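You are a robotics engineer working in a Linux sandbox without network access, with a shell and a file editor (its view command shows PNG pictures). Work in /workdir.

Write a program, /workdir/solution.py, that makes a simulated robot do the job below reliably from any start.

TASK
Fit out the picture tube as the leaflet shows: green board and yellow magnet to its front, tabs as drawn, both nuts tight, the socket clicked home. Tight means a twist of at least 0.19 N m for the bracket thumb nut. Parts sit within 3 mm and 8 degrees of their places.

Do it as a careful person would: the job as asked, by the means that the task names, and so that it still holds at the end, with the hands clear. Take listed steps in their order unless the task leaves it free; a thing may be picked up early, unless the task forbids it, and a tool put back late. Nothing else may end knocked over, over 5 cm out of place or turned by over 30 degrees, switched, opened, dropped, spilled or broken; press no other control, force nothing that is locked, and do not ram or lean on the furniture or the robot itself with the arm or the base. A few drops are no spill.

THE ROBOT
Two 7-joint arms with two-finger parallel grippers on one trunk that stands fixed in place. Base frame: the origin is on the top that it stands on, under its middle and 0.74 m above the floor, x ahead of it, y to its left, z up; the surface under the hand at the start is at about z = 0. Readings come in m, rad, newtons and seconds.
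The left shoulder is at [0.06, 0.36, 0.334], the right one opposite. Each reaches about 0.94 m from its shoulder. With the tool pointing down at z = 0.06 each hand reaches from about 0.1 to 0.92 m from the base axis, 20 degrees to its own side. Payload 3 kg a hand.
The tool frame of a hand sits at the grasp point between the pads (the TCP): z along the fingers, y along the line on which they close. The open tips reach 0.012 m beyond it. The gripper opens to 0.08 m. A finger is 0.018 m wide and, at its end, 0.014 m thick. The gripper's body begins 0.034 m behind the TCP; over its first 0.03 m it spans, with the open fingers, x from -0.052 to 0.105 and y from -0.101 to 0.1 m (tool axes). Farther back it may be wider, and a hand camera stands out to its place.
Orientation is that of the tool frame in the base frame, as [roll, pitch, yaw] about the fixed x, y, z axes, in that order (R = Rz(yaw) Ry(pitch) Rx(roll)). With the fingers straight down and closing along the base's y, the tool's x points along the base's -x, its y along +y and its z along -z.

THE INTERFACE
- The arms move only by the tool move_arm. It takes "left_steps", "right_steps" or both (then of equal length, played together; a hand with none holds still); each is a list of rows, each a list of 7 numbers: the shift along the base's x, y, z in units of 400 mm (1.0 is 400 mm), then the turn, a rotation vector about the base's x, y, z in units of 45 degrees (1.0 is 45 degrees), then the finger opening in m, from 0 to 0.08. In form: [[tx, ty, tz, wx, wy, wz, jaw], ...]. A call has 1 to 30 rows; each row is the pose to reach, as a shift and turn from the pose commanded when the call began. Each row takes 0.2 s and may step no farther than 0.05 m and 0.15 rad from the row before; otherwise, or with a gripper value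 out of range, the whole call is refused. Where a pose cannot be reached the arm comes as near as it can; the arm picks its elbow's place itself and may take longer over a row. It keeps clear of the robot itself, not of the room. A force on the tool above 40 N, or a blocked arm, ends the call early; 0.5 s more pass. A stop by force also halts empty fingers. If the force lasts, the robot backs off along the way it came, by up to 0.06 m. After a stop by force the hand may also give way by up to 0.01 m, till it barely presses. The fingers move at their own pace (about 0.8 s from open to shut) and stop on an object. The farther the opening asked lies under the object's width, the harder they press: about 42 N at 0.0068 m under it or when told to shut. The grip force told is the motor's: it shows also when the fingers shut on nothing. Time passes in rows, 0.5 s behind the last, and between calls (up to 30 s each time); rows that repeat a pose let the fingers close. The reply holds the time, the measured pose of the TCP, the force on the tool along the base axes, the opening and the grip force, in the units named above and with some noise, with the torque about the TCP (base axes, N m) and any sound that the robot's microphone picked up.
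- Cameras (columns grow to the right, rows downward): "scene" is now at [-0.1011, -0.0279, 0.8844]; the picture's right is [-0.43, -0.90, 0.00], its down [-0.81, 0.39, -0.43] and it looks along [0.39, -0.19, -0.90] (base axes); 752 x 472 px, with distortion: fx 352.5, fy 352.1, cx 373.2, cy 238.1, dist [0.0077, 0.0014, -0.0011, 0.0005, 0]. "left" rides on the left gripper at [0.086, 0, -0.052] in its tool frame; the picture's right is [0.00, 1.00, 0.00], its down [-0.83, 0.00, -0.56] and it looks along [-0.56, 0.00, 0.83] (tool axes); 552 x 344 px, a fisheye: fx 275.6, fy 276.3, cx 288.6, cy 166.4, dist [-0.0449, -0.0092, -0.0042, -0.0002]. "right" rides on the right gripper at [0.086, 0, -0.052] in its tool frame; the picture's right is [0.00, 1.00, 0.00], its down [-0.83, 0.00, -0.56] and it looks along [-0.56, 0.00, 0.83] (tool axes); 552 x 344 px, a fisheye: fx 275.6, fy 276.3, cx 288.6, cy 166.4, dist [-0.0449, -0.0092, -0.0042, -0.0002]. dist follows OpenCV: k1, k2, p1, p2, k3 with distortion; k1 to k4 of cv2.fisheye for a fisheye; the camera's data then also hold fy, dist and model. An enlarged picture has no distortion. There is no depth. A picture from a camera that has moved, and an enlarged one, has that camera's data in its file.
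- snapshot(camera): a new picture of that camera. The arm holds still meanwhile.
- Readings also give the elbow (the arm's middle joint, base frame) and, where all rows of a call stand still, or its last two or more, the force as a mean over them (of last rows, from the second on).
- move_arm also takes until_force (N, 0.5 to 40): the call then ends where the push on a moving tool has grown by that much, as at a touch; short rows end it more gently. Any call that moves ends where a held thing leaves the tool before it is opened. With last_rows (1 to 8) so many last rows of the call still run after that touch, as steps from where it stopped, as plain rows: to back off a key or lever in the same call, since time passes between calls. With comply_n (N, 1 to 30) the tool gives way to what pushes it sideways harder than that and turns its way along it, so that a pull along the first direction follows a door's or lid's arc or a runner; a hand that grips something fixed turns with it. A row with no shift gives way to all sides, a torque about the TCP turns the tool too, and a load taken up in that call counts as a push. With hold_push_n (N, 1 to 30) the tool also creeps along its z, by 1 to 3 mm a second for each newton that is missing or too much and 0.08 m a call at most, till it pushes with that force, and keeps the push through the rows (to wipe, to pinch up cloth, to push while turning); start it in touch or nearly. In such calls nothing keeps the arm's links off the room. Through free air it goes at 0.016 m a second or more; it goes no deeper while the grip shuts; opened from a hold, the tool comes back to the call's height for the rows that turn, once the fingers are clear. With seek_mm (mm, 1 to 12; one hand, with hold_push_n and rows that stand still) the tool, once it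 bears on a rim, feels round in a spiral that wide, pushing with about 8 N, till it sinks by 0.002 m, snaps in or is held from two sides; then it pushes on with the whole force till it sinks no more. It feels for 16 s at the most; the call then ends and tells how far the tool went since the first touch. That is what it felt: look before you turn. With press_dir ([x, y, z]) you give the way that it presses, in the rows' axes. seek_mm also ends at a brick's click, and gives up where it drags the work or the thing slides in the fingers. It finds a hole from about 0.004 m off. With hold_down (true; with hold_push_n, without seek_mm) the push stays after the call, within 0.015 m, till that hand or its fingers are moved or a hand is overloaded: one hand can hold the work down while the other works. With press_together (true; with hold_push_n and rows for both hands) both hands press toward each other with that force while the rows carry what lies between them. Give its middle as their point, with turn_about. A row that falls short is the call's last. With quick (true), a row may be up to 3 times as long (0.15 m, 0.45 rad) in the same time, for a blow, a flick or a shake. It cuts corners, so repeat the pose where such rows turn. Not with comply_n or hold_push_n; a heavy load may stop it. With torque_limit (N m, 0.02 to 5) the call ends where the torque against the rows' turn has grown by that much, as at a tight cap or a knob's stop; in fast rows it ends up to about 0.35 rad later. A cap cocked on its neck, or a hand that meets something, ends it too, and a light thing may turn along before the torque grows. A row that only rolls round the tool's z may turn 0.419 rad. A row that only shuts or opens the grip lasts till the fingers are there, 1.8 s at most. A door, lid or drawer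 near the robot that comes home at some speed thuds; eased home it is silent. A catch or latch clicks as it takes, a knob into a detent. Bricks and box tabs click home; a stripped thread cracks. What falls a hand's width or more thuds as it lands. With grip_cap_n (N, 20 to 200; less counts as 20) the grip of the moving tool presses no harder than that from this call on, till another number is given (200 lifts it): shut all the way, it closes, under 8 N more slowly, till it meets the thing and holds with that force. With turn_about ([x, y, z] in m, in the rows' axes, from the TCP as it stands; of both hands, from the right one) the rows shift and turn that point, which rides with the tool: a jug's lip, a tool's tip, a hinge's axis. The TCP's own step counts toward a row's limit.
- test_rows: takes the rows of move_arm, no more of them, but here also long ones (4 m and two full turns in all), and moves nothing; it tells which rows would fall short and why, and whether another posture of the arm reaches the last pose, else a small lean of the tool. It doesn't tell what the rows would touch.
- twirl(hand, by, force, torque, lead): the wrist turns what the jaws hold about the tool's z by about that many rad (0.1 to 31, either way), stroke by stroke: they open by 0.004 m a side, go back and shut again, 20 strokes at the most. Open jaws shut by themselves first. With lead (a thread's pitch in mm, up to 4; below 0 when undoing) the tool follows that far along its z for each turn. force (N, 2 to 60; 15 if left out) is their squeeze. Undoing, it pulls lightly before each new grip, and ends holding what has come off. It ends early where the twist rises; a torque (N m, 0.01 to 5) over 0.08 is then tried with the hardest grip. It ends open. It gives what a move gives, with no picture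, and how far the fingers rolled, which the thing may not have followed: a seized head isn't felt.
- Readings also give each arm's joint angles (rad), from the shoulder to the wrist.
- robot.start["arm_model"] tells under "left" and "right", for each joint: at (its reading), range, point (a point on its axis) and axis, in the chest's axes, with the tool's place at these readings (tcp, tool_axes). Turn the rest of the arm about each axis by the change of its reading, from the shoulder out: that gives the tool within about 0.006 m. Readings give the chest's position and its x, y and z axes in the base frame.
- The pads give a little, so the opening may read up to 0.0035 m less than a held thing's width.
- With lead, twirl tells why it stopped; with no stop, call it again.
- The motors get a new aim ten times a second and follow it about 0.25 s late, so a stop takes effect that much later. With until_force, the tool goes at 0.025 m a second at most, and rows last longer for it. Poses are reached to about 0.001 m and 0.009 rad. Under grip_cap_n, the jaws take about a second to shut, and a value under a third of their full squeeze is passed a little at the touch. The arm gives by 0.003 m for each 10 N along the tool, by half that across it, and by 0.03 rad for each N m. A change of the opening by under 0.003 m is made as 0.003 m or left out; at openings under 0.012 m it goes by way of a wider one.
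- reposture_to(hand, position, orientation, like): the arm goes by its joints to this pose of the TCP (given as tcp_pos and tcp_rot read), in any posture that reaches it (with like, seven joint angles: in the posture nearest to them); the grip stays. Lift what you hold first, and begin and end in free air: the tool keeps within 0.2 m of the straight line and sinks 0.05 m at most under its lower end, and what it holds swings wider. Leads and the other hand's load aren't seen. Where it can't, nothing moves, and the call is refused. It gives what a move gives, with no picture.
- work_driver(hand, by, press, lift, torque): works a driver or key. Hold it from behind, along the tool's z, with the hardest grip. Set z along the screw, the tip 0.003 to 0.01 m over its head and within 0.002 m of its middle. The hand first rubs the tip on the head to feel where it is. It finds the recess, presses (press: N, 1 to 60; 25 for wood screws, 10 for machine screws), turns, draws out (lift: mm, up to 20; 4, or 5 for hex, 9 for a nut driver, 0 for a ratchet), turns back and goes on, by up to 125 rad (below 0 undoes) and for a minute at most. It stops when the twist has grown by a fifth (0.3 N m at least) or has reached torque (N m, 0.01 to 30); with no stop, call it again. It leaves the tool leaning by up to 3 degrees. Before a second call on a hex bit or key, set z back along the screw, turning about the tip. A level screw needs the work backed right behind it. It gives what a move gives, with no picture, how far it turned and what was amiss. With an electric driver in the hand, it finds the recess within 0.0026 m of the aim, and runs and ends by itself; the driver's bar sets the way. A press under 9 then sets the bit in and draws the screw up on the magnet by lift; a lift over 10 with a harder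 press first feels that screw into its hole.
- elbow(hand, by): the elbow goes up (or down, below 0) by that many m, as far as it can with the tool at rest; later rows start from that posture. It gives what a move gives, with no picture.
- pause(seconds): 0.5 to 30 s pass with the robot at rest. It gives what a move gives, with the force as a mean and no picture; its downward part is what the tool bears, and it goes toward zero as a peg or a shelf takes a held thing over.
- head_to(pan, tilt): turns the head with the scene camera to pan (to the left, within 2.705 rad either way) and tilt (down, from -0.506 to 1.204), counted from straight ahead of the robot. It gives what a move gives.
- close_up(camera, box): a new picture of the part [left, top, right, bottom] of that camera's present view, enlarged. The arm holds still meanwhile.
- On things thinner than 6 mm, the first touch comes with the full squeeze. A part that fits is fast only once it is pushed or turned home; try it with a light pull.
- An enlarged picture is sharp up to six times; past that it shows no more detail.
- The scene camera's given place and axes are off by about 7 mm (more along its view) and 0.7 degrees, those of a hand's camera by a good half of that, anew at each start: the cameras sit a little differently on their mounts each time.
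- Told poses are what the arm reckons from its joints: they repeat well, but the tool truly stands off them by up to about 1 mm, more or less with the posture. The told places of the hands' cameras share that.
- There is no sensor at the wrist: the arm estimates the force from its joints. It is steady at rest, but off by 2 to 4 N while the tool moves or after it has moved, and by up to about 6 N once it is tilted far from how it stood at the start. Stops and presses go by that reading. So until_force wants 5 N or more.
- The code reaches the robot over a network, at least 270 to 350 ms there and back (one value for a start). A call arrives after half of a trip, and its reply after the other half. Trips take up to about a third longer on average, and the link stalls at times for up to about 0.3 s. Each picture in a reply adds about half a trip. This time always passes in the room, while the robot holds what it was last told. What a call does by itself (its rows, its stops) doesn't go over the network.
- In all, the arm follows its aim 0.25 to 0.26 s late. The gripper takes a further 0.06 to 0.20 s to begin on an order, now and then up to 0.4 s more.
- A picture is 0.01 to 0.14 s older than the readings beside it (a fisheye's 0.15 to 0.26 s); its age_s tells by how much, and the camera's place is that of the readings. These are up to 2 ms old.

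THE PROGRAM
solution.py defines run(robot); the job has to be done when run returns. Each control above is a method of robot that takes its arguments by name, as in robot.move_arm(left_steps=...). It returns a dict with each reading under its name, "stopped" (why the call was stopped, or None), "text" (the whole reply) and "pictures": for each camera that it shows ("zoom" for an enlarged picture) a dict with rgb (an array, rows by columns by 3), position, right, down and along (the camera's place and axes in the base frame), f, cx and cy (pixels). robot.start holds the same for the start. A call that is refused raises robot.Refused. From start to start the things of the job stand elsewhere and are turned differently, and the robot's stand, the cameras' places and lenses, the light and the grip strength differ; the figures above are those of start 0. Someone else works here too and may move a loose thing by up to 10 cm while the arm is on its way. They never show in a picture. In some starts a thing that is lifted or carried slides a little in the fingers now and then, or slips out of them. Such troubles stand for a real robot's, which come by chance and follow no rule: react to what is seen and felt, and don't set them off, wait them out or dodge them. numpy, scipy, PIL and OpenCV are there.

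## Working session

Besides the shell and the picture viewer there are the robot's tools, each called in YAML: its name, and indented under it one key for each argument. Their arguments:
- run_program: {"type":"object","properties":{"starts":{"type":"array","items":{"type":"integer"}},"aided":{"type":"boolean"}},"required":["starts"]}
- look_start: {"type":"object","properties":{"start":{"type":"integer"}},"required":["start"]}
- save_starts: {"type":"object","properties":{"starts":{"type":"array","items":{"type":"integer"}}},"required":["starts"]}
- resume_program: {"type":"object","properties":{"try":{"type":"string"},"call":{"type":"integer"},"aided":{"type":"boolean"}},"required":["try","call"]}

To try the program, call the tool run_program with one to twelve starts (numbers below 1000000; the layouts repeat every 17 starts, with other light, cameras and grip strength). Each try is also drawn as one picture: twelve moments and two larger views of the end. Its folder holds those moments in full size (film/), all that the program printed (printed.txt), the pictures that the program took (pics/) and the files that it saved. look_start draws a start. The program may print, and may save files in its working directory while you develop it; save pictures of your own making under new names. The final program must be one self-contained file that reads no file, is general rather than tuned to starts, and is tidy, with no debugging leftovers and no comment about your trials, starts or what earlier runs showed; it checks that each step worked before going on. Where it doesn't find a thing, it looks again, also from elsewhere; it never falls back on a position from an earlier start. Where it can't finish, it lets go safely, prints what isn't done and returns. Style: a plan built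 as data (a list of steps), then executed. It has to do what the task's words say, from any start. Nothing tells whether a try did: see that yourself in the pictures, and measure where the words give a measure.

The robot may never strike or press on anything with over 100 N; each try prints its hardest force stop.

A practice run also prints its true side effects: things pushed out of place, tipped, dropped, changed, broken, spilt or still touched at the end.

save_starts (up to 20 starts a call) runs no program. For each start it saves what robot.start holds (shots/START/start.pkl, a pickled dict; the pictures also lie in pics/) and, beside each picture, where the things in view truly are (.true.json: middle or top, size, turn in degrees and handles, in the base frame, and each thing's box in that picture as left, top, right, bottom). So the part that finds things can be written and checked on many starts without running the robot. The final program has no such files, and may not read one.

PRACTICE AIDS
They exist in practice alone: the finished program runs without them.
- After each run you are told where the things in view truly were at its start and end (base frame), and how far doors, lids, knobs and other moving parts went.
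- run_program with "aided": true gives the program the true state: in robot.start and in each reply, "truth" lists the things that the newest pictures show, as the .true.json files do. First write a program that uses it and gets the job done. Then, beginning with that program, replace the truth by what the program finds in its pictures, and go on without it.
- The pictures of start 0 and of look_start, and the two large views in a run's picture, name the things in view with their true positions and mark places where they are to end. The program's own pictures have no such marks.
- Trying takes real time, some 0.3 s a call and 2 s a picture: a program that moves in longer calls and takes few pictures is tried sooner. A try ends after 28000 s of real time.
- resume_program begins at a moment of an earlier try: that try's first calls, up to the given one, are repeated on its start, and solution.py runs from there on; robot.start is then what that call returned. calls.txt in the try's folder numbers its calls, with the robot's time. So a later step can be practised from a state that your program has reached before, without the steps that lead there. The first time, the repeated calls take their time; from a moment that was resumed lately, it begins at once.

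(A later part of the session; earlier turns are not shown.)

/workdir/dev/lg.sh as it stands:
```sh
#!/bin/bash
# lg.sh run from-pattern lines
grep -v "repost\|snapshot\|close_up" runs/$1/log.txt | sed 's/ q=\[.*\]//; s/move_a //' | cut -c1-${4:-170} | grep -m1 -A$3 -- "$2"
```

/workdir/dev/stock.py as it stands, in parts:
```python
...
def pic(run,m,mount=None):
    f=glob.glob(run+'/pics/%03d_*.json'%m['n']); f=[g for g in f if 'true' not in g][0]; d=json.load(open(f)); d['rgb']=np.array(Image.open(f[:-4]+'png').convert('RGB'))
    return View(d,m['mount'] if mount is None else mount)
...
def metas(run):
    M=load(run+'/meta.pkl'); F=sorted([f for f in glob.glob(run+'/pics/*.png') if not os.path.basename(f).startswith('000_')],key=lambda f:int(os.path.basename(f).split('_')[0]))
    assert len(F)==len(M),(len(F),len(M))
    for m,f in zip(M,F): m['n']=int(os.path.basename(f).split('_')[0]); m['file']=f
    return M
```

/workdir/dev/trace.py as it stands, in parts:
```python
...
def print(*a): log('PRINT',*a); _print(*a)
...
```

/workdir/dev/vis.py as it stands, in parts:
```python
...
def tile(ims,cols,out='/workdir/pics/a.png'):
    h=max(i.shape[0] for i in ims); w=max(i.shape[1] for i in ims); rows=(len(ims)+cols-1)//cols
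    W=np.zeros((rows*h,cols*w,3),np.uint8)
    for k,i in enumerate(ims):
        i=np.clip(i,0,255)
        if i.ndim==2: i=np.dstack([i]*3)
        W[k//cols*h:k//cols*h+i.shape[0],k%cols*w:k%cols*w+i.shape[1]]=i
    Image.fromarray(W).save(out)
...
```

run_program:
  starts: [8,6,9,1,11,12,4,10,13,15,0,25]
  aided: true

```text
start 8: the program ran to its end; ended at 368 s after 208 calls; force stops 0; side effects: none; picture: runs/048_start8/film.png
truly, at the start (base frame, m): rubber cushion ring middle [0.338, -0.161, 0.004], turned -13.0 degrees; deflection yoke middle [0.072, -0.215, 0.016], turned -34.0 degrees; yoke bracket middle [0.312, -0.474, 0.017], turned -1.0 degrees; red centring ring middle [0.228, -0.206, 0.004], turned -96.0 degrees; blue centring ring middle [0.422, -0.282, 0.004], turned 166.0 degrees; focus magnet middle [0.098, -0.059, 0.007], turned -147.0 degrees; ion trap middle [0.253, -0.066, 0.005], turned -100.0 degrees; bracket thumb nut middle [0.153, -0.421, 0.007], turned 22.0 degrees; bracket thumb nut middle [0.19, -0.543, 0.007], turned -175.0 degrees; neck socket middle [0.427, -0.525, 0.009], turned -84.0 degrees; picture tube middle [0.257, -0.35, 0.086], turned -90.0 degrees; turret leaflet middle [0.564, 0.28, 0.133], turned -90.0 degrees; detent star middle [0.32, 0.06, 0.006], turned -90.0 degrees; picture tube leaflet middle [0.584, -0.304, 0.133], turned -96.0 degrees; bracket rest middle [0.312, -0.474, 0.007], turned -91.0 degrees; retaining plate middle [0.31, 0.145, 0.007], turned -90.0 degrees
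truly, at the end (base frame, m): rubber cushion ring middle [0.257, -0.35, 0.072], turned -65.0 degrees; deflection yoke middle [0.256, -0.349, 0.092], turned -91.0 degrees; yoke bracket middle [0.257, -0.35, 0.111], turned 90.0 degrees; red centring ring middle [0.228, -0.206, 0.004], turned -96.0 degrees; blue centring ring middle [0.422, -0.282, 0.004], turned 166.0 degrees; focus magnet middle [0.098, -0.059, 0.007], turned -147.0 degrees; ion trap middle [0.253, -0.066, 0.005], turned -100.0 degrees; bracket thumb nut middle [0.153, -0.421, 0.007], turned 22.0 degrees; bracket thumb nut middle [0.257, -0.416, 0.126], turned 95.0 degrees; neck socket middle [0.427, -0.525, 0.009], turned -84.0 degrees; picture tube middle [0.257, -0.35, 0.086], turned -90.0 degrees; bracket rest middle [0.312, -0.474, 0.007], turned -91.0 degrees; tube shield middle [0.125, -0.648, 0.043], turned -90.0 degrees; miniature tube middle [0.073, -0.648, 0.035], turned -90.0 degrees; left tube block middle [0.125, -0.673, 0.008], turned -90.0 degrees; fluted knob middle [0.021, -0.648, 0.025], turned -90.0 degrees
fit the right bracket thumb nut: the arm can't take the bracket thumb nut
fit the right bracket thumb nut: the arm can't take the bracket thumb nut
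fit the right bracket thumb nut: the arm can't get there
fit the right bracket thumb nut: the arm can't take the bracket thumb nut
fit the right bracket thumb nut: the arm can't take the bracket thumb nut
Not done: fit the right bracket thumb nut; tighten the left bracket thumb nut; tighten the right bracket thumb nut; fit the red centring ring; fit the blue centring ring; fit the focus magnet; fit the ion trap; fit the neck socket; take the hand clear

start 6: the program ran to its end; ended at 350 s after 156 calls; force stops 0; side effects: none; picture: runs/048_start6/film.png
truly, at the start (base frame, m): rubber cushion ring middle [0.382, -0.399, 0.004], turned -21.0 degrees; deflection yoke middle [0.118, -0.239, 0.016], turned 33.0 degrees; yoke bracket middle [0.306, -0.526, 0.017], turned -2.0 degrees; red centring ring middle [0.083, -0.477, 0.004], turned -103.0 degrees; blue centring ring middle [0.338, -0.216, 0.004], turned 5.0 degrees; focus magnet middle [0.24, -0.237, 0.007], turned -15.0 degrees; ion trap middle [0.415, -0.271, 0.005], turned -50.0 degrees; bracket thumb nut middle [0.186, -0.525, 0.007], turned -98.0 degrees; bracket thumb nut middle [0.169, -0.584, 0.007], turned 66.0 degrees; neck socket middle [0.332, -0.622, 0.009], turned -147.0 degrees; tube shield middle [0.073, -0.748, 0.043], turned -90.0 degrees; miniature tube middle [0.125, -0.748, 0.035], turned -90.0 degrees; tube shield middle [0.125, -0.698, 0.043], turned -90.0 degrees; miniature tube middle [0.073, -0.698, 0.035], turned -90.0 degrees; fluted knob middle [0.021, -0.748, 0.025], turned -90.0 degrees; red metal tube middle [0.177, -0.748, 0.036], turned -90.0 degrees
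truly, at the end (base frame, m): rubber cushion ring middle [0.257, -0.4, 0.072], turned 169.0 degrees; deflection yoke middle [0.099, -0.232, 0.016], turned 56.0 degrees; yoke bracket middle [0.306, -0.526, 0.017], turned -2.0 degrees; blue centring ring middle [0.338, -0.216, 0.004], turned 5.0 degrees; focus magnet middle [0.24, -0.237, 0.007], turned -15.0 degrees; ion trap middle [0.415, -0.271, 0.005], turned -50.0 degrees; bracket thumb nut middle [0.186, -0.525, 0.007], turned -98.0 degrees; bracket thumb nut middle [0.169, -0.584, 0.007], turned 66.0 degrees; picture tube middle [0.257, -0.4, 0.086], turned -90.0 degrees; channel knob middle [0.24, -0.005, 0.01], turned -90.0 degrees; nylon collar middle [0.25, 0.055, 0.005], turned -90.0 degrees; detent star middle [0.32, 0.01, 0.006], turned -90.0 degrees; turret thumb nut middle [0.225, 0.11, 0.007], turned -90.0 degrees; green channel strip middle [0.324, 0.39, 0.039], turned -90.0 degrees; brown channel strip middle [0.324, 0.35, 0.039], turned -90.0 degrees; bracket rest middle [0.306, -0.526, 0.007], turned -92.0 degrees
fit the deflection yoke: the deflection yoke isn't in the hand
fit the deflection yoke: 0.08000882964379508 is not a number from 0 to 0.08
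fit the deflection yoke: the arm can't get there
fit the deflection yoke: the arm can't get there
fit the deflection yoke: the deflection yoke lies otherwise than it seemed
Not done: fit the deflection yoke; fit the yoke bracket; fit the left bracket thumb nut; fit the right bracket thumb nut; tighten the left bracket thumb nut; tighten the right bracket thumb nut; fit the red centring ring; fit the blue centring ring; fit the focus magnet; fit the ion trap; fit the neck socket; take the hand clear

start 9: the program ran to its end; ended at 1086 s after 525 calls; force stops 0; side effects: none; picture: runs/048_start9/film.png
truly, at the start (base frame, m): rubber cushion ring middle [0.117, -0.044, 0.004], turned 128.0 degrees; deflection yoke middle [0.272, -0.212, 0.016], turned 73.0 degrees; yoke bracket middle [0.35, -0.484, 0.017], turned 13.0 degrees; red centring ring middle [0.375, -0.24, 0.004], turned 98.0 degrees; blue centring ring middle [0.183, -0.198, 0.004], turned 128.0 degrees; focus magnet middle [0.261, -0.136, 0.007], turned -96.0 degrees; ion trap middle [0.355, -0.161, 0.005], turned 87.0 degrees; bracket thumb nut middle [0.205, -0.553, 0.007], turned -107.0 degrees; bracket thumb nut middle [0.257, -0.571, 0.007], turned -87.0 degrees; neck socket middle [0.235, -0.5, 0.009], turned 95.0 degrees; bracket rest middle [0.35, -0.484, 0.007], turned -77.0 degrees; tall glass tube middle [0.229, -0.648, 0.053], turned -90.0 degrees; picture tube leaflet middle [0.588, -0.283, 0.133], turned -88.0 degrees; picture tube middle [0.257, -0.35, 0.086], turned -90.0 degrees; yellow coil can middle [0.177, -0.648, 0.037], turned -90.0 degrees; black metal tube middle [0.229, -0.698, 0.036], turned -90.0 degrees
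truly, at the end (base frame, m): deflection yoke middle [0.256, -0.35, 0.092], turned -111.0 degrees; yoke bracket middle [0.257, -0.35, 0.111], turned -91.0 degrees; red centring ring middle [0.252, -0.345, 0.117], turned -137.0 degrees; blue centring ring middle [0.252, -0.355, 0.125], turned -43.0 degrees; focus magnet middle [0.257, -0.35, 0.136], turned -124.0 degrees; ion trap middle [0.252, -0.351, 0.148], turned -91.0 degrees; bracket thumb nut middle [0.258, -0.284, 0.12], turned -174.0 degrees; bracket thumb nut middle [0.256, -0.416, 0.12], turned -152.0 degrees; neck socket middle [0.257, -0.35, 0.173], turned 134.0 degrees; picture tube middle [0.257, -0.35, 0.086], turned -91.0 degrees; brown channel strip middle [0.324, 0.4, 0.039], turned -90.0 degrees; turret leaflet middle [0.564, 0.28, 0.133], turned -90.0 degrees; green channel strip middle [0.324, 0.44, 0.039], turned -90.0 degrees; red channel strip middle [0.274, 0.4, 0.039], turned -90.0 degrees; bracket rest middle [0.35, -0.484, 0.007], turned -77.0 degrees; white channel strip middle [0.274, 0.44, 0.039], turned -90.0 degrees
fit the red centring ring: the red centring ring isn't in the hand
The picture tube is fitted out.

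start 1: the program ran to its end; ended at 623 s after 325 calls; force stops 0; side effects: none; picture: runs/048_start1/film.png
truly, at the start (base frame, m): rubber cushion ring middle [0.097, -0.021, 0.004], turned -6.0 degrees; deflection yoke middle [0.066, -0.154, 0.016], turned -62.0 degrees; yoke bracket middle [0.271, -0.389, 0.017], turned -8.0 degrees; red centring ring middle [0.344, -0.07, 0.004], turned 168.0 degrees; blue centring ring middle [0.155, -0.15, 0.004], turned -177.0 degrees; focus magnet middle [0.214, -0.097, 0.007], turned -96.0 degrees; ion trap middle [0.288, 0.028, 0.005], turned -23.0 degrees; bracket thumb nut middle [0.179, -0.461, 0.007], turned -74.0 degrees; bracket thumb nut middle [0.286, -0.461, 0.007], turned -102.0 degrees; neck socket middle [0.378, -0.471, 0.009], turned -89.0 degrees; bracket rest middle [0.271, -0.389, 0.007], turned -98.0 degrees; picture tube middle [0.257, -0.25, 0.086], turned -90.0 degrees; tall glass tube middle [0.229, -0.548, 0.053], turned -90.0 degrees; picture tube leaflet middle [0.55, -0.211, 0.133], turned -101.0 degrees; yellow coil can middle [0.177, -0.548, 0.037], turned -90.0 degrees; black metal tube middle [0.229, -0.598, 0.036], turned -90.0 degrees
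truly, at the end (base frame, m): deflection yoke middle [0.257, -0.25, 0.092], turned -89.0 degrees; yoke bracket middle [0.257, -0.25, 0.111], turned 90.0 degrees; red centring ring middle [0.344, -0.07, 0.004], turned 168.0 degrees; blue centring ring middle [0.155, -0.15, 0.004], turned -177.0 degrees; focus magnet middle [0.214, -0.097, 0.007], turned -96.0 degrees; ion trap middle [0.288, 0.028, 0.005], turned -23.0 degrees; bracket thumb nut middle [0.257, -0.184, 0.126], turned -27.0 degrees; bracket thumb nut middle [0.257, -0.316, 0.126], turned -119.0 degrees; neck socket middle [0.378, -0.471, 0.009], turned -89.0 degrees; picture tube middle [0.257, -0.25, 0.086], turned -90.0 degrees; bracket rest middle [0.271, -0.389, 0.007], turned -98.0 degrees; picture tube leaflet middle [0.55, -0.211, 0.133], turned -101.0 degrees; turret leaflet middle [0.564, 0.38, 0.133], turned -90.0 degrees; tall glass tube middle [0.229, -0.548, 0.053], turned -90.0 degrees; brown channel strip middle [0.324, 0.5, 0.039], turned -90.0 degrees; yellow coil can middle [0.177, -0.548, 0.037], turned -90.0 degrees
fit the rubber cushion ring: the rubber cushion ring isn't in the hand
fit the rubber cushion ring: the rubber cushion ring isn't in the hand
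tighten the left bracket thumb nut: the arm can't get there
tighten the left bracket thumb nut: the arm can't get there
tighten the left bracket thumb nut: the arm can't get there
tighten the left bracket thumb nut: the arm can't get there
tighten the left bracket thumb nut: the arm can't get there
Not done: tighten the left bracket thumb nut; tighten the right bracket thumb nut; fit the red centring ring; fit the blue centring ring; fit the focus magnet; fit the ion trap; fit the neck socket; take the hand clear

start 11: the program ran to its end; ended at 955 s after 437 calls; force stops 0; side effects: none; picture: runs/048_start11/film.png
truly, at the start (base frame, m): rubber cushion ring middle [0.157, -0.099, 0.004], turned 14.0 degrees; deflection yoke middle [0.397, -0.2, 0.016], turned 121.0 degrees; yoke bracket middle [0.249, -0.482, 0.017], turned -4.0 degrees; red centring ring middle [0.405, -0.385, 0.004], turned 57.0 degrees; blue centring ring middle [0.417, -0.097, 0.004], turned 31.0 degrees; focus magnet middle [0.275, -0.047, 0.007], turned -100.0 degrees; ion trap middle [0.186, -0.036, 0.005], turned -62.0 degrees; bracket thumb nut middle [0.167, -0.555, 0.007], turned -102.0 degrees; bracket thumb nut middle [0.238, -0.57, 0.007], turned -74.0 degrees; neck socket middle [0.379, -0.446, 0.009], turned -141.0 degrees; bracket rest middle [0.249, -0.482, 0.007], turned -94.0 degrees; tall glass tube middle [0.229, -0.648, 0.053], turned -90.0 degrees; picture tube middle [0.257, -0.35, 0.086], turned -90.0 degrees; yellow coil can middle [0.177, -0.648, 0.037], turned -90.0 degrees; black metal tube middle [0.229, -0.698, 0.036], turned -90.0 degrees; picture tube leaflet middle [0.587, -0.318, 0.133], turned -92.0 degrees
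truly, at the end (base frame, m): deflection yoke middle [0.256, -0.35, 0.092], turned -89.0 degrees; yoke bracket middle [0.257, -0.351, 0.111], turned 89.0 degrees; red centring ring middle [0.251, -0.345, 0.117], turned -137.0 degrees; blue centring ring middle [0.252, -0.355, 0.125], turned -43.0 degrees; focus magnet middle [0.257, -0.35, 0.136], turned 168.0 degrees; ion trap middle [0.251, -0.351, 0.148], turned -92.0 degrees; bracket thumb nut middle [0.258, -0.284, 0.12], turned -166.0 degrees; bracket thumb nut middle [0.255, -0.416, 0.12], turned -151.0 degrees; neck socket middle [0.257, -0.35, 0.173], turned -45.0 degrees; picture tube middle [0.257, -0.35, 0.086], turned -91.0 degrees; brown channel strip middle [0.324, 0.4, 0.039], turned -90.0 degrees; turret leaflet middle [0.564, 0.28, 0.133], turned -90.0 degrees; bracket rest middle [0.249, -0.482, 0.007], turned -94.0 degrees; green channel strip middle [0.324, 0.44, 0.039], turned -90.0 degrees; red channel strip middle [0.274, 0.4, 0.039], turned -90.0 degrees; white channel strip middle [0.274, 0.44, 0.039], turned -90.0 degrees
The picture tube is fitted out.

start 12: the program ran to its end; ended at 918 s after 428 calls; force stops 0; side effects: none; picture: runs/048_start12/film.png
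truly, at the start (base frame, m): rubber cushion ring middle [0.402, -0.352, 0.004], turned 114.0 degrees; deflection yoke middle [0.132, -0.493, 0.016], turned 146.0 degrees; yoke bracket middle [0.276, -0.472, 0.017], turned 3.0 degrees; red centring ring middle [0.4, -0.195, 0.004], turned 91.0 degrees; blue centring ring middle [0.05, -0.19, 0.004], turned -170.0 degrees; focus magnet middle [0.276, -0.097, 0.007], turned -62.0 degrees; ion trap middle [0.295, -0.177, 0.005], turned 54.0 degrees; bracket thumb nut middle [0.221, -0.571, 0.007], turned -96.0 degrees; bracket thumb nut middle [0.415, -0.474, 0.007], turned 105.0 degrees; neck socket middle [0.302, -0.573, 0.009], turned -59.0 degrees; picture tube leaflet middle [0.592, -0.467, 0.133], turned -98.0 degrees; detent star middle [0.32, 0.06, 0.006], turned -90.0 degrees; turret leaflet middle [0.564, 0.28, 0.133], turned -90.0 degrees; retaining plate middle [0.31, 0.145, 0.007], turned -90.0 degrees; channel knob middle [0.24, 0.045, 0.01], turned -90.0 degrees; bracket rest middle [0.276, -0.472, 0.007], turned -87.0 degrees
truly, at the end (base frame, m): rubber cushion ring middle [0.257, -0.349, 0.072], turned 26.0 degrees; deflection yoke middle [0.256, -0.35, 0.092], turned -92.0 degrees; yoke bracket middle [0.256, -0.348, 0.111], turned 90.0 degrees; red centring ring middle [0.252, -0.344, 0.117], turned -138.0 degrees; blue centring ring middle [0.252, -0.355, 0.125], turned -42.0 degrees; focus magnet middle [0.257, -0.35, 0.136], turned -134.0 degrees; ion trap middle [0.252, -0.349, 0.148], turned -90.0 degrees; bracket thumb nut middle [0.257, -0.283, 0.12], turned -139.0 degrees; bracket thumb nut middle [0.257, -0.415, 0.12], turned -155.0 degrees; neck socket middle [0.257, -0.349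, 0.173], turned -90.0 degrees; picture tube middle [0.257, -0.349, 0.086], turned -90.0 degrees; brown channel strip middle [0.324, 0.4, 0.039], turned -90.0 degrees; bracket rest middle [0.276, -0.472, 0.007], turned -87.0 degrees; turret leaflet middle [0.564, 0.28, 0.133], turned -90.0 degrees; green channel strip middle [0.324, 0.44, 0.039], turned -90.0 degrees; red channel strip middle [0.274, 0.4, 0.039], turned -90.0 degrees
The picture tube is fitted out.

start 4: the program ran to its end; ended at 419 s after 225 calls; force stops 0; side effects: none; picture: runs/048_start4/film.png
truly, at the start (base frame, m): rubber cushion ring middle [0.137, -0.216, 0.004], turned -107.0 degrees; deflection yoke middle [0.161, -0.094, 0.016], turned 77.0 degrees; yoke bracket middle [0.255, -0.381, 0.017], turned 7.0 degrees; red centring ring middle [0.397, -0.011, 0.004], turned -139.0 degrees; blue centring ring middle [0.441, -0.165, 0.004], turned 17.0 degrees; focus magnet middle [0.307, 0.013, 0.007], turned 51.0 degrees; ion trap middle [0.199, 0.017, 0.005], turned -37.0 degrees; bracket thumb nut middle [0.208, -0.455, 0.007], turned -112.0 degrees; bracket thumb nut middle [0.372, -0.366, 0.007], turned -53.0 degrees; neck socket middle [0.44, -0.341, 0.009], turned -64.0 degrees; picture tube leaflet middle [0.591, -0.136, 0.133], turned -88.0 degrees; tall glass tube middle [0.229, -0.548, 0.053], turned -90.0 degrees; black metal tube middle [0.229, -0.598, 0.036], turned -90.0 degrees; yellow coil can middle [0.177, -0.548, 0.037], turned -90.0 degrees; red metal tube middle [0.177, -0.598, 0.036], turned -90.0 degrees; chassis leaflet middle [0.414, -0.815, 0.133], turned -90.0 degrees
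truly, at the end (base frame, m): deflection yoke middle [0.256, -0.25, 0.092], turned -92.0 degrees; yoke bracket middle [0.257, -0.249, 0.111], turned 90.0 degrees; red centring ring middle [0.397, -0.011, 0.004], turned -139.0 degrees; blue centring ring middle [0.441, -0.165, 0.004], turned 17.0 degrees; focus magnet middle [0.307, 0.013, 0.007], turned 51.0 degrees; ion trap middle [0.199, 0.017, 0.005], turned -37.0 degrees; bracket thumb nut middle [0.257, -0.184, 0.126], turned -152.0 degrees; bracket thumb nut middle [0.257, -0.316, 0.126], turned -10.0 degrees; neck socket middle [0.44, -0.341, 0.009], turned -64.0 degrees; picture tube middle [0.257, -0.25, 0.086], turned -90.0 degrees; bracket rest middle [0.255, -0.381, 0.007], turned -83.0 degrees; picture tube leaflet middle [0.591, -0.136, 0.133], turned -88.0 degrees; turret leaflet middle [0.564, 0.38, 0.133], turned -90.0 degrees; tall glass tube middle [0.229, -0.548, 0.053], turned -90.0 degrees; brown channel strip middle [0.324, 0.5, 0.039], turned -90.0 degrees; yellow coil can middle [0.177, -0.548, 0.037], turned -90.0 degrees
tighten the left bracket thumb nut: the arm can't get there
tighten the left bracket thumb nut: the arm can't get there
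tighten the left bracket thumb nut: the arm can't get there
tighten the left bracket thumb nut: the arm can't get there
tighten the left bracket thumb nut: the arm can't get there
Not done: tighten the left bracket thumb nut; tighten the right bracket thumb nut; fit the red centring ring; fit the blue centring ring; fit the focus magnet; fit the ion trap; fit the neck socket; take the hand clear

start 10: the program ran to its end; ended at 937 s after 445 calls; force stops 0; side effects: none; picture: runs/048_start10/film.png
truly, at the start (base frame, m): rubber cushion ring middle [0.458, -0.392, 0.004], turned 89.0 degrees; deflection yoke middle [0.232, -0.263, 0.016], turned 98.0 degrees; yoke bracket middle [0.253, -0.542, 0.017], turned 0.0 degrees; red centring ring middle [0.42, -0.058, 0.004], turned 151.0 degrees; blue centring ring middle [0.433, -0.224, 0.004], turned -9.0 degrees; focus magnet middle [0.297, -0.183, 0.007], turned -110.0 degrees; ion trap middle [0.382, -0.409, 0.005], turned 113.0 degrees; bracket thumb nut middle [0.13, -0.484, 0.007], turned 13.0 degrees; bracket thumb nut middle [0.248, -0.624, 0.007], turned -88.0 degrees; neck socket middle [0.413, -0.577, 0.009], turned 100.0 degrees; picture tube middle [0.257, -0.4, 0.086], turned -90.0 degrees; bracket rest middle [0.253, -0.542, 0.007], turned -90.0 degrees; tall glass tube middle [0.229, -0.698, 0.053], turned -90.0 degrees; picture tube leaflet middle [0.61, -0.44, 0.133], turned -92.0 degrees; yellow coil can middle [0.177, -0.698, 0.037], turned -90.0 degrees; black metal tube middle [0.229, -0.748, 0.036], turned -90.0 degrees
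truly, at the end (base frame, m): rubber cushion ring middle [0.256, -0.4, 0.072], turned -77.0 degrees; deflection yoke middle [0.256, -0.399, 0.092], turned -91.0 degrees; yoke bracket middle [0.256, -0.4, 0.111], turned -90.0 degrees; red centring ring middle [0.252, -0.394, 0.117], turned -138.0 degrees; blue centring ring middle [0.252, -0.404, 0.125], turned -44.0 degrees; focus magnet middle [0.256, -0.4, 0.136], turned -145.0 degrees; ion trap middle [0.251, -0.4, 0.148], turned -89.0 degrees; bracket thumb nut middle [0.257, -0.334, 0.12], turned 74.0 degrees; bracket thumb nut middle [0.256, -0.466, 0.12], turned -166.0 degrees; neck socket middle [0.256, -0.4, 0.173], turned -137.0 degrees; picture tube middle [0.256, -0.4, 0.086], turned -91.0 degrees; green channel strip middle [0.324, 0.39, 0.039], turned -90.0 degrees; brown channel strip middle [0.324, 0.35, 0.039], turned -90.0 degrees; bracket rest middle [0.253, -0.542, 0.007], turned -90.0 degrees; white channel strip middle [0.274, 0.39, 0.039], turned -90.0 degrees; red channel strip middle [0.274, 0.35, 0.039], turned -90.0 degrees
The picture tube is fitted out.

start 13: the program ran to its end; ended at 702 s after 334 calls; force stops 0; side effects: none; picture: runs/048_start13/film.png
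truly, at the start (base frame, m): rubber cushion ring middle [0.024, -0.182, 0.004], turned 174.0 degrees; deflection yoke middle [0.313, -0.298, 0.016], turned 14.0 degrees; yoke bracket middle [0.199, -0.578, 0.017], turned -9.0 degrees; red centring ring middle [0.386, -0.441, 0.004], turned -131.0 degrees; blue centring ring middle [0.298, -0.125, 0.004], turned 169.0 degrees; focus magnet middle [0.141, -0.26, 0.007], turned -115.0 degrees; ion trap middle [0.431, -0.35, 0.005], turned 65.0 degrees; bracket thumb nut middle [0.152, -0.672, 0.007], turned 74.0 degrees; bracket thumb nut middle [0.386, -0.647, 0.007], turned -81.0 degrees; neck socket middle [0.447, -0.512, 0.009], turned 156.0 degrees; picture tube middle [0.257, -0.45, 0.086], turned -90.0 degrees; turret leaflet middle [0.564, 0.18, 0.133], turned -90.0 degrees; picture tube leaflet middle [0.597, -0.497, 0.133], turned -96.0 degrees; bracket rest middle [0.199, -0.578, 0.007], turned -99.0 degrees; detent star middle [0.32, -0.04, 0.006], turned -90.0 degrees; retaining plate middle [0.31, 0.045, 0.007], turned -90.0 degrees
truly, at the end (base frame, m): deflection yoke middle [0.256, -0.451, 0.092], turned -91.0 degrees; yoke bracket middle [0.257, -0.45, 0.111], turned 89.0 degrees; red centring ring middle [0.386, -0.441, 0.004], turned -131.0 degrees; blue centring ring middle [0.298, -0.125, 0.004], turned 169.0 degrees; focus magnet middle [0.141, -0.26, 0.007], turned -115.0 degrees; ion trap middle [0.431, -0.35, 0.005], turned 65.0 degrees; bracket thumb nut middle [0.258, -0.385, 0.126], turned -38.0 degrees; bracket thumb nut middle [0.256, -0.517, 0.12], turned 49.0 degrees; neck socket middle [0.447, -0.512, 0.009], turned 156.0 degrees; picture tube middle [0.257, -0.451, 0.086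], turned -91.0 degrees; bracket rest middle [0.194, -0.581, 0.007], turned -96.0 degrees; picture tube leaflet middle [0.597, -0.497, 0.133], turned -96.0 degrees; tall glass tube middle [0.229, -0.748, 0.053], turned -90.0 degrees; yellow coil can middle [0.177, -0.748, 0.037], turned -90.0 degrees; green channel strip middle [0.324, 0.34, 0.039], turned -90.0 degrees; tube shield middle [0.125, -0.748, 0.043], turned -90.0 degrees
fit the yoke bracket: stopped (right hand): the held thing left the tool; the commanded pose is now the measured one
fit the yoke bracket: the yoke bracket doesn't sit in the hand as it should
tighten the right bracket thumb nut: the arm can't get there
tighten the right bracket thumb nut: the arm can't get there
tighten the right bracket thumb nut: the arm can't get there
tighten the right bracket thumb nut: the arm can't get there
tighten the right bracket thumb nut: the arm can't get there
Not done: tighten the right bracket thumb nut; fit the red centring ring; fit the blue centring ring; fit the focus magnet; fit the ion trap; fit the neck socket; take the hand clear

start 15: the program ran to its end; ended at 867 s after 435 calls; force stops 0; side effects: none; picture: runs/048_start15/film.png
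truly, at the start (base frame, m): rubber cushion ring middle [0.294, -0.23, 0.004], turned 54.0 degrees; deflection yoke middle [0.266, -0.306, 0.016], turned -91.0 degrees; yoke bracket middle [0.224, -0.584, 0.017], turned 7.0 degrees; red centring ring middle [0.306, -0.137, 0.004], turned -54.0 degrees; blue centring ring middle [0.366, -0.227, 0.004], turned 73.0 degrees; focus magnet middle [0.166, -0.137, 0.007], turned -115.0 degrees; ion trap middle [0.353, -0.296, 0.005], turned 81.0 degrees; bracket thumb nut middle [0.336, -0.581, 0.007], turned -172.0 degrees; bracket thumb nut middle [0.174, -0.661, 0.007], turned -92.0 degrees; neck socket middle [0.391, -0.546, 0.009], turned -86.0 degrees; picture tube leaflet middle [0.568, -0.399, 0.133], turned -103.0 degrees; picture tube middle [0.257, -0.45, 0.086], turned -90.0 degrees; bracket rest middle [0.224, -0.584, 0.007], turned -83.0 degrees; turret leaflet middle [0.564, 0.18, 0.133], turned -90.0 degrees; tall glass tube middle [0.229, -0.748, 0.053], turned -90.0 degrees; detent star middle [0.32, -0.04, 0.006], turned -90.0 degrees
truly, at the end (base frame, m): rubber cushion ring middle [0.256, -0.45, 0.072], turned 5.0 degrees; deflection yoke middle [0.256, -0.451, 0.092], turned -91.0 degrees; yoke bracket middle [0.257, -0.451, 0.111], turned 89.0 degrees; red centring ring middle [0.252, -0.446, 0.117], turned -138.0 degrees; blue centring ring middle [0.252, -0.455, 0.125], turned -43.0 degrees; focus magnet middle [0.257, -0.451, 0.136], turned 175.0 degrees; ion trap middle [0.252, -0.45, 0.148], turned -91.0 degrees; bracket thumb nut middle [0.256, -0.517, 0.12], turned -123.0 degrees; bracket thumb nut middle [0.257, -0.385, 0.12], turned 148.0 degrees; neck socket middle [0.257, -0.451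, 0.173], turned 0.0 degrees; picture tube middle [0.257, -0.451, 0.086], turned -91.0 degrees; green channel strip middle [0.324, 0.34, 0.039], turned -90.0 degrees; bracket rest middle [0.224, -0.584, 0.007], turned -83.0 degrees; brown channel strip middle [0.324, 0.3, 0.039], turned -90.0 degrees; white channel strip middle [0.274, 0.34, 0.039], turned -90.0 degrees; red channel strip middle [0.274, 0.3, 0.039], turned -90.0 degrees
The picture tube is fitted out.

start 0: the program ran to its end; ended at 1057 s after 514 calls; force stops 0; side effects: none; picture: runs/048_start0/film.png
truly, at the start (base frame, m): rubber cushion ring middle [0.406, -0.335, 0.004], turned 113.0 degrees; deflection yoke middle [0.171, -0.202, 0.016], turned -148.0 degrees; yoke bracket middle [0.315, -0.539, 0.017], turned 4.0 degrees; red centring ring middle [0.4, -0.429, 0.004], turned -141.0 degrees; blue centring ring middle [0.391, -0.087, 0.004], turned -178.0 degrees; focus magnet middle [0.29, -0.191, 0.007], turned -97.0 degrees; ion trap middle [0.351, -0.161, 0.005], turned -19.0 degrees; bracket thumb nut middle [0.157, -0.523, 0.007], turned -157.0 degrees; bracket thumb nut middle [0.291, -0.635, 0.007], turned -96.0 degrees; neck socket middle [0.364, -0.63, 0.009], turned -165.0 degrees; picture tube middle [0.257, -0.4, 0.086], turned -90.0 degrees; bracket rest middle [0.315, -0.539, 0.007], turned -86.0 degrees; picture tube leaflet middle [0.595, -0.362, 0.133], turned -99.0 degrees; turret leaflet middle [0.564, 0.23, 0.133], turned -90.0 degrees; tall glass tube middle [0.229, -0.698, 0.053], turned -90.0 degrees; detent star middle [0.32, 0.01, 0.006], turned -90.0 degrees
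truly, at the end (base frame, m): rubber cushion ring middle [0.257, -0.401, 0.072], turned -14.0 degrees; deflection yoke middle [0.256, -0.401, 0.092], turned -91.0 degrees; yoke bracket middle [0.257, -0.401, 0.111], turned 89.0 degrees; red centring ring middle [0.252, -0.396, 0.117], turned -139.0 degrees; blue centring ring middle [0.252, -0.406, 0.125], turned -42.0 degrees; focus magnet middle [0.257, -0.401, 0.136], turned -89.0 degrees; ion trap middle [0.251, -0.401, 0.148], turned -90.0 degrees; bracket thumb nut middle [0.257, -0.335, 0.12], turned -85.0 degrees; bracket thumb nut middle [0.257, -0.467, 0.12], turned 178.0 degrees; neck socket middle [0.257, -0.401, 0.173], turned 135.0 degrees; picture tube middle [0.257, -0.401, 0.086], turned -90.0 degrees; green channel strip middle [0.324, 0.39, 0.039], turned -90.0 degrees; brown channel strip middle [0.324, 0.35, 0.039], turned -90.0 degrees; bracket rest middle [0.315, -0.539, 0.007], turned -86.0 degrees; white channel strip middle [0.274, 0.39, 0.039], turned -90.0 degrees; red channel strip middle [0.274, 0.35, 0.039], turned -90.0 degrees
find the parts: not seen: neck socket
The picture tube is fitted out.

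start 25: the program ran to its end; ended at 410 s after 272 calls; force stops 0; side effects: none; picture: runs/048_start25/film.png
truly, at the start (base frame, m): rubber cushion ring middle [0.338, -0.161, 0.004], turned -13.0 degrees; deflection yoke middle [0.072, -0.215, 0.016], turned -34.0 degrees; yoke bracket middle [0.312, -0.474, 0.017], turned -1.0 degrees; red centring ring middle [0.228, -0.206, 0.004], turned -96.0 degrees; blue centring ring middle [0.421, -0.283, 0.004], turned 166.0 degrees; focus magnet middle [0.098, -0.059, 0.007], turned -147.0 degrees; ion trap middle [0.253, -0.066, 0.005], turned -100.0 degrees; bracket thumb nut middle [0.153, -0.421, 0.007], turned 22.0 degrees; bracket thumb nut middle [0.19, -0.543, 0.007], turned -175.0 degrees; neck socket middle [0.427, -0.525, 0.009], turned -84.0 degrees; picture tube leaflet middle [0.584, -0.304, 0.133], turned -96.0 degrees; tall glass tube middle [0.229, -0.648, 0.053], turned -90.0 degrees; bracket rest middle [0.312, -0.474, 0.007], turned -91.0 degrees; black metal tube middle [0.229, -0.698, 0.036], turned -90.0 degrees; picture tube middle [0.257, -0.35, 0.086], turned -90.0 degrees; detent star middle [0.32, 0.06, 0.006], turned -90.0 degrees
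truly, at the end (base frame, m): rubber cushion ring middle [0.257, -0.35, 0.072], turned -65.0 degrees; deflection yoke middle [0.256, -0.35, 0.092], turned -91.0 degrees; yoke bracket middle [0.257, -0.35, 0.111], turned 90.0 degrees; red centring ring middle [0.228, -0.206, 0.004], turned -96.0 degrees; blue centring ring middle [0.421, -0.283, 0.004], turned 166.0 degrees; focus magnet middle [0.098, -0.059, 0.007], turned -147.0 degrees; ion trap middle [0.253, -0.066, 0.005], turned -100.0 degrees; bracket thumb nut middle [0.153, -0.421, 0.007], turned 22.0 degrees; bracket thumb nut middle [0.257, -0.416, 0.126], turned 94.0 degrees; neck socket middle [0.427, -0.525, 0.009], turned -84.0 degrees; picture tube middle [0.257, -0.35, 0.086], turned -90.0 degrees; bracket rest middle [0.312, -0.474, 0.007], turned -91.0 degrees; tube shield middle [0.125, -0.648, 0.043], turned -90.0 degrees; left tube block middle [0.125, -0.673, 0.008], turned -90.0 degrees; miniature tube middle [0.125, -0.698, 0.035], turned -90.0 degrees; tube shield middle [0.073, -0.698, 0.043], turned -90.0 degrees
fit the right bracket thumb nut: the arm can't get there
fit the right bracket thumb nut: the arm can't take the bracket thumb nut
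fit the right bracket thumb nut: the arm can't get there
fit the right bracket thumb nut: the arm can't take the bracket thumb nut
fit the right bracket thumb nut: the arm can't take the bracket thumb nut
Not done: fit the right bracket thumb nut; tighten the left bracket thumb nut; tighten the right bracket thumb nut; fit the red centring ring; fit the blue centring ring; fit the focus magnet; fit the ion trap; fit the neck socket; take the hand clear
```

```bash
cd /workdir; grep -n "deflection yoke\|PRINT" runs/048_start9/log.txt | cut -c1-170 | head -20; OMP_NUM_THREADS=1 python3 - <<'EOF'
exec(open('/workdir/dev/stock.py').read())
M=metas('/workdir/runs/048_start9'); last=None
for m in M:
    t=m['truth'].get('deflection yoke')
    if t and t['yaw']!=last: print(m['n'],m['who'],m['held'],m['fitted'],t['centre'],t['yaw'],t['tilt']); last=t['yaw']
EOF
```

```text
60:  -> deflection yoke(270.3 -212.6 0.0) az -16.1 tilt 0.0 truth ([0.272, -0.212, 0.016], 73.0)
134:STEP 5 fit the deflection yoke call 76
135:fit deflection yoke
136:fetch deflection yoke
137:ways deflection yoke deflection yoke(270.3 -212.6 0.0) az -16.1 tilt 0.0
138:pick deflection yoke(270.3 -212.6 0.0) az -16.1 tilt 0.0 score 0.099 side -27 lean 35 slide 0.000
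144:look_at deflection yoke(270.3 -212.6 0.0) az -16.1 tilt 0.0
146:     sightings deflection yoke ['0.88 (270.5 -213.6 0.5) az -8.5 tilt 0.0']
160:thread deflection yoke (256.1 -350.8 76.0) az -180.0 tilt 0.0 [0. 0.]
185:inspect deflection yoke
186:sight deflection yoke [0.076]
203:sight deflection yoke [0.076]
757:PRINT fit the red centring ring: the red centring ring isn't in the hand
1093:PRINT The picture tube is fitted out.
4 look_round None 0 [0.272, -0.212, 0.016] 73.0 0
115 gauge_hold deflection yoke 1 [0.297, -0.371, 0.196] -99.0 0
124 sight None 2 [0.256, -0.35, 0.092] -110.0 0
233 sight None 5 [0.256, -0.35, 0.092] -111.0 0
```

```bash
cd /workdir; dev/lg.sh 048_start8 "STEP 8" 90 150
```

```text
STEP 8 fit the right bracket thumb nut call 143
fit bracket thumb nut-1
fetch bracket thumb nut-1
ways bracket thumb nut-1 bracket thumb nut(152.8 -422.3 0.0) az 0.0 tilt 0.0
places_for bracket thumb nut(152.8 -422.3 0.0) az 0.0 tilt 0.0
free_spots
PRINT fit the right bracket thumb nut: the arm can't take the bracket thumb nut
back_off
   #145 t=292 (1.6) p=[0.2579, -0.4161, 0.2146] w=0.0422 g=0 F=[-1.5, -1.7, -1.0] Tz=-0.12 
fit bracket thumb nut-1
fetch bracket thumb nut-1
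ways bracket thumb nut-1 bracket thumb nut(152.8 -422.3 0.0) az 0.0 tilt 0.0
places_for bracket thumb nut(152.8 -422.3 0.0) az 0.0 tilt 0.0
free_spots
PRINT fit the right bracket thumb nut: the arm can't take the bracket thumb nut
back_off
   #146 t=302 (5.7) p=[0.2577, -0.4161, 0.2156] w=0.0422 g=0 F=[-0.6, -1.8, -0.3] Tz=-0.07 
fit bracket thumb nut-1
fetch bracket thumb nut-1
ways bracket thumb nut-1 bracket thumb nut(152.8 -422.3 0.0) az 0.0 tilt 0.0
places_for bracket thumb nut(152.8 -422.3 0.0) az 0.0 tilt 0.0
free_spots
pick bracket thumb nut(152.8 -422.3 0.0) az 0.0 tilt 0.0 score 0.023 side 93 lean 53 slide -0.004
   #149 t=314 (1.0) p=[0.2577, -0.416, 0.2155] w=0.0451 g=0 F=[0.1, -1.5, -0.1] Tz=-0.05 
PRINT fit the right bracket thumb nut: the arm can't get there
back_off
fit bracket thumb nut-1
fetch bracket thumb nut-1
ways bracket thumb nut-1 bracket thumb nut(152.8 -422.3 0.0) az 0.0 tilt 0.0
places_for bracket thumb nut(152.8 -422.3 0.0) az 0.0 tilt 0.0
free_spots
PRINT fit the right bracket thumb nut: the arm can't take the bracket thumb nut
back_off
fit bracket thumb nut-1
fetch bracket thumb nut-1
ways bracket thumb nut-1 bracket thumb nut(152.8 -422.3 0.0) az 0.0 tilt 0.0
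places_for bracket thumb nut(152.8 -422.3 0.0) az 0.0 tilt 0.0
free_spots
PRINT fit the right bracket thumb nut: the arm can't take the bracket thumb nut
back_off
PRINT Not done: fit the right bracket thumb nut; tighten the left bracket thumb nut; tighten the right bracket thumb nut; fit the red centring ring; f
```

```bash
cd /workdir; sed -n 134,216p runs/048_start9/log.txt | grep -v "repost\|close_up" | cut -c1-160; OMP_NUM_THREADS=1 python3 - <<'EOF'
exec(open('/workdir/dev/stock.py').read())
run='/workdir/runs/048_start9'; M=metas(run); ims=[]
for m in M:
    if 95<=m['n']<=135 and m['who'] in('look_at','gauge_hold','sight'):
        v=pic(run,m); ims.append(cv2.resize(v.rgb,(400,400))); print(m['n'],m['who'])
tile(ims,4)
EOF
```

```text
STEP 5 fit the deflection yoke call 76
fit deflection yoke
fetch deflection yoke
ways deflection yoke deflection yoke(270.3 -212.6 0.0) az -16.1 tilt 0.0
pick deflection yoke(270.3 -212.6 0.0) az -16.1 tilt 0.0 score 0.099 side -27 lean 35 slide 0.000
   #77 move_a t=164 (1.3) p=[0.2821, -0.3146, 0.1457] w=0.0617 g=0 F=[-1.2, -1.3, -1.6] Tz=0.1 
look_at deflection yoke(270.3 -212.6 0.0) az -16.1 tilt 0.0
     sightings deflection yoke ['0.88 (270.5 -213.6 0.5) az -8.5 tilt 0.0']
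   #83 move_a t=174 (1.1) p=[0.269, -0.2122, 0.073] w=0.0617 g=0 F=[-0.9, -2.7, -0.5] Tz=0.12 
   #84 move_a t=178 (2.9) p=[0.2692, -0.2126, 0.0294] w=0.0617 g=0 F=[-0.9, -0.6, -1.1] Tz=0.07 
   #85 move_a t=179 (1.5) p=[0.2694, -0.213, 0.0298] w=0.0447 g=31 F=[-0.5, -0.5, 0.2] Tz=0.07 
   #86 move_a t=180 (2.7) p=[0.2694, -0.2126, 0.0894] w=0.0447 g=31 F=[-1.0, -1.4, -1.5] Tz=-0.08 
  cpu 1 s
thread deflection yoke (256.1 -350.8 76.0) az -180.0 tilt 0.0 [0. 0.]
gauge_hold
     fit gauge_hold share 0.76 (296.9 -372.0 180.4) az 177.2 tilt 0.1
     fit <genexpr> share 0.77 (296.6 -372.0 180.6) az 176.7 tilt 0.3
     fit <genexpr> share 0.78 (296.6 -372.0 180.6) az 175.6 tilt 0.3
     fit <genexpr> share 0.77 (296.8 -372.0 180.5) az 164.3 tilt 0.1
     fit <genexpr> share 0.75 (296.8 -372.0 180.5) az 169.3 tilt 0.1
     fit <genexpr> share 0.74 (296.8 -372.0 180.5) az 172.5 tilt 0.1
     fit <genexpr> share 0.77 (296.8 -372.0 180.5) az 176.2 tilt 0.1
     fit <genexpr> share 0.79 (296.8 -372.0 180.5) az -179.3 tilt 0.1
     fit <genexpr> share 0.78 (296.8 -372.0 180.5) az -174.9 tilt 0.1
     fit <genexpr> share 0.80 (296.8 -372.0 180.5) az -169.1 tilt 0.1
  -> held (296.8 -372.0 180.5) az -169.1 tilt 0.1 truth ([0.297, -0.371, 0.196], -99.0, 0)
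gauge_tube
     fit gauge_tube share 0.74 (256.4 -351.1 0.3) az -180.0 tilt 0.0
  -> tube (256.4 -351.0 0.0) az -180.0 tilt 0.0 truth ([0.257, -0.35, 0.086], -90.0)
   #96 move_a t=197 (2.3) p=[0.2579, -0.3512, 0.2112] w=0.0447 g=31 F=[-1.1, -0.8, -1.2] Tz=-0.12 
   #97 move_a t=199 (2.1) p=[0.2585, -0.3525, 0.1969] w=0.0447 g=31 F=[-0.9, 0.9, -1.3] Tz=0.16 
   #98 move_a t=204 (6.5) p=[0.2577, -0.3519, 0.1371] w=0.0447 g=31 F=[-1.2, 0.6, -2.7] Tz=0.1 
release
   #99 move_a t=205 (2.9) p=[0.2578, -0.3519, 0.1371] w=0.0617 g=0 F=[-1.6, -0.1, -1.1] Tz=0.06 
   #100 move_a t=207 (1.2) p=[0.2582, -0.3526, 0.2194] w=0.0617 g=0 F=[-0.8, -0.5, 1.0] Tz=-0.23 
inspect deflection yoke
sight deflection yoke [0.076]
     fit <genexpr> share 0.69 (255.8 -350.9 75.8) az -179.4 tilt 0.0
     fit <genexpr> share 0.72 (255.8 -350.9 75.7) az 168.6 tilt 0.0
     fit <genexpr> share 0.72 (255.8 -350.9 75.7) az 168.8 tilt 0.0
     fit <genexpr> share 0.70 (255.8 -350.9 75.7) az 175.2 tilt 0.0
     fit <genexpr> share 0.69 (255.8 -350.9 75.7) az -179.2 tilt 0.0
     fit <genexpr> share 0.68 (255.8 -350.9 75.7) az -174.8 tilt 0.0
     fit <genexpr> share 0.68 (255.8 -350.9 75.7) az -171.8 tilt 0.0
     fit <genexpr> share 0.68 (255.8 -350.9 75.7) az -166.9 tilt 0.0
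  -> seen (255.8 -350.9 75.7) az 168.6 tilt 0.0 truth ([0.256, -0.35, 0.092], -110.0, 0)
gauge_tube
     fit gauge_tube share 0.89 (256.3 -350.6 0.6) az -179.9 tilt 0.0
  -> tube (256.3 -350.7 0.0) az -179.9 tilt 0.0 truth ([0.257, -0.35, 0.086], -90.0)
sight deflection yoke [0.076]
     fit <genexpr> share 0.71 (255.6 -351.0 76.1) az -179.9 tilt 0.0
     fit <genexpr> share 0.68 (255.6 -351.0 76.1) az 167.2 tilt 0.0
     fit <genexpr> share 0.66 (255.6 -351.0 76.1) az 173.0 tilt 0.0
     fit <genexpr> share 0.71 (255.6 -351.0 76.1) az -179.9 tilt 0.0
     fit <genexpr> share 0.71 (255.6 -351.0 76.1) az -179.9 tilt 0.0
     fit <genexpr> share 0.71 (255.6 -351.0 76.1) az -179.8 tilt 0.0
     fit <genexpr> share 0.66 (255.6 -351.0 76.1) az -174.0 tilt 0.0
     fit <genexpr> share 0.66 (255.6 -351.0 76.1) az -168.9 tilt 0.0
  -> seen (255.6 -351.0 76.1) az -179.9 tilt 0.0 truth ([0.256, -0.35, 0.092], -110.0, 0)
STEP 6 fit the yoke bracket call 105
fit yoke bracket
fetch yoke bracket
100 look_at
115 gauge_hold
124 sight
128 sight
133 look_at
```

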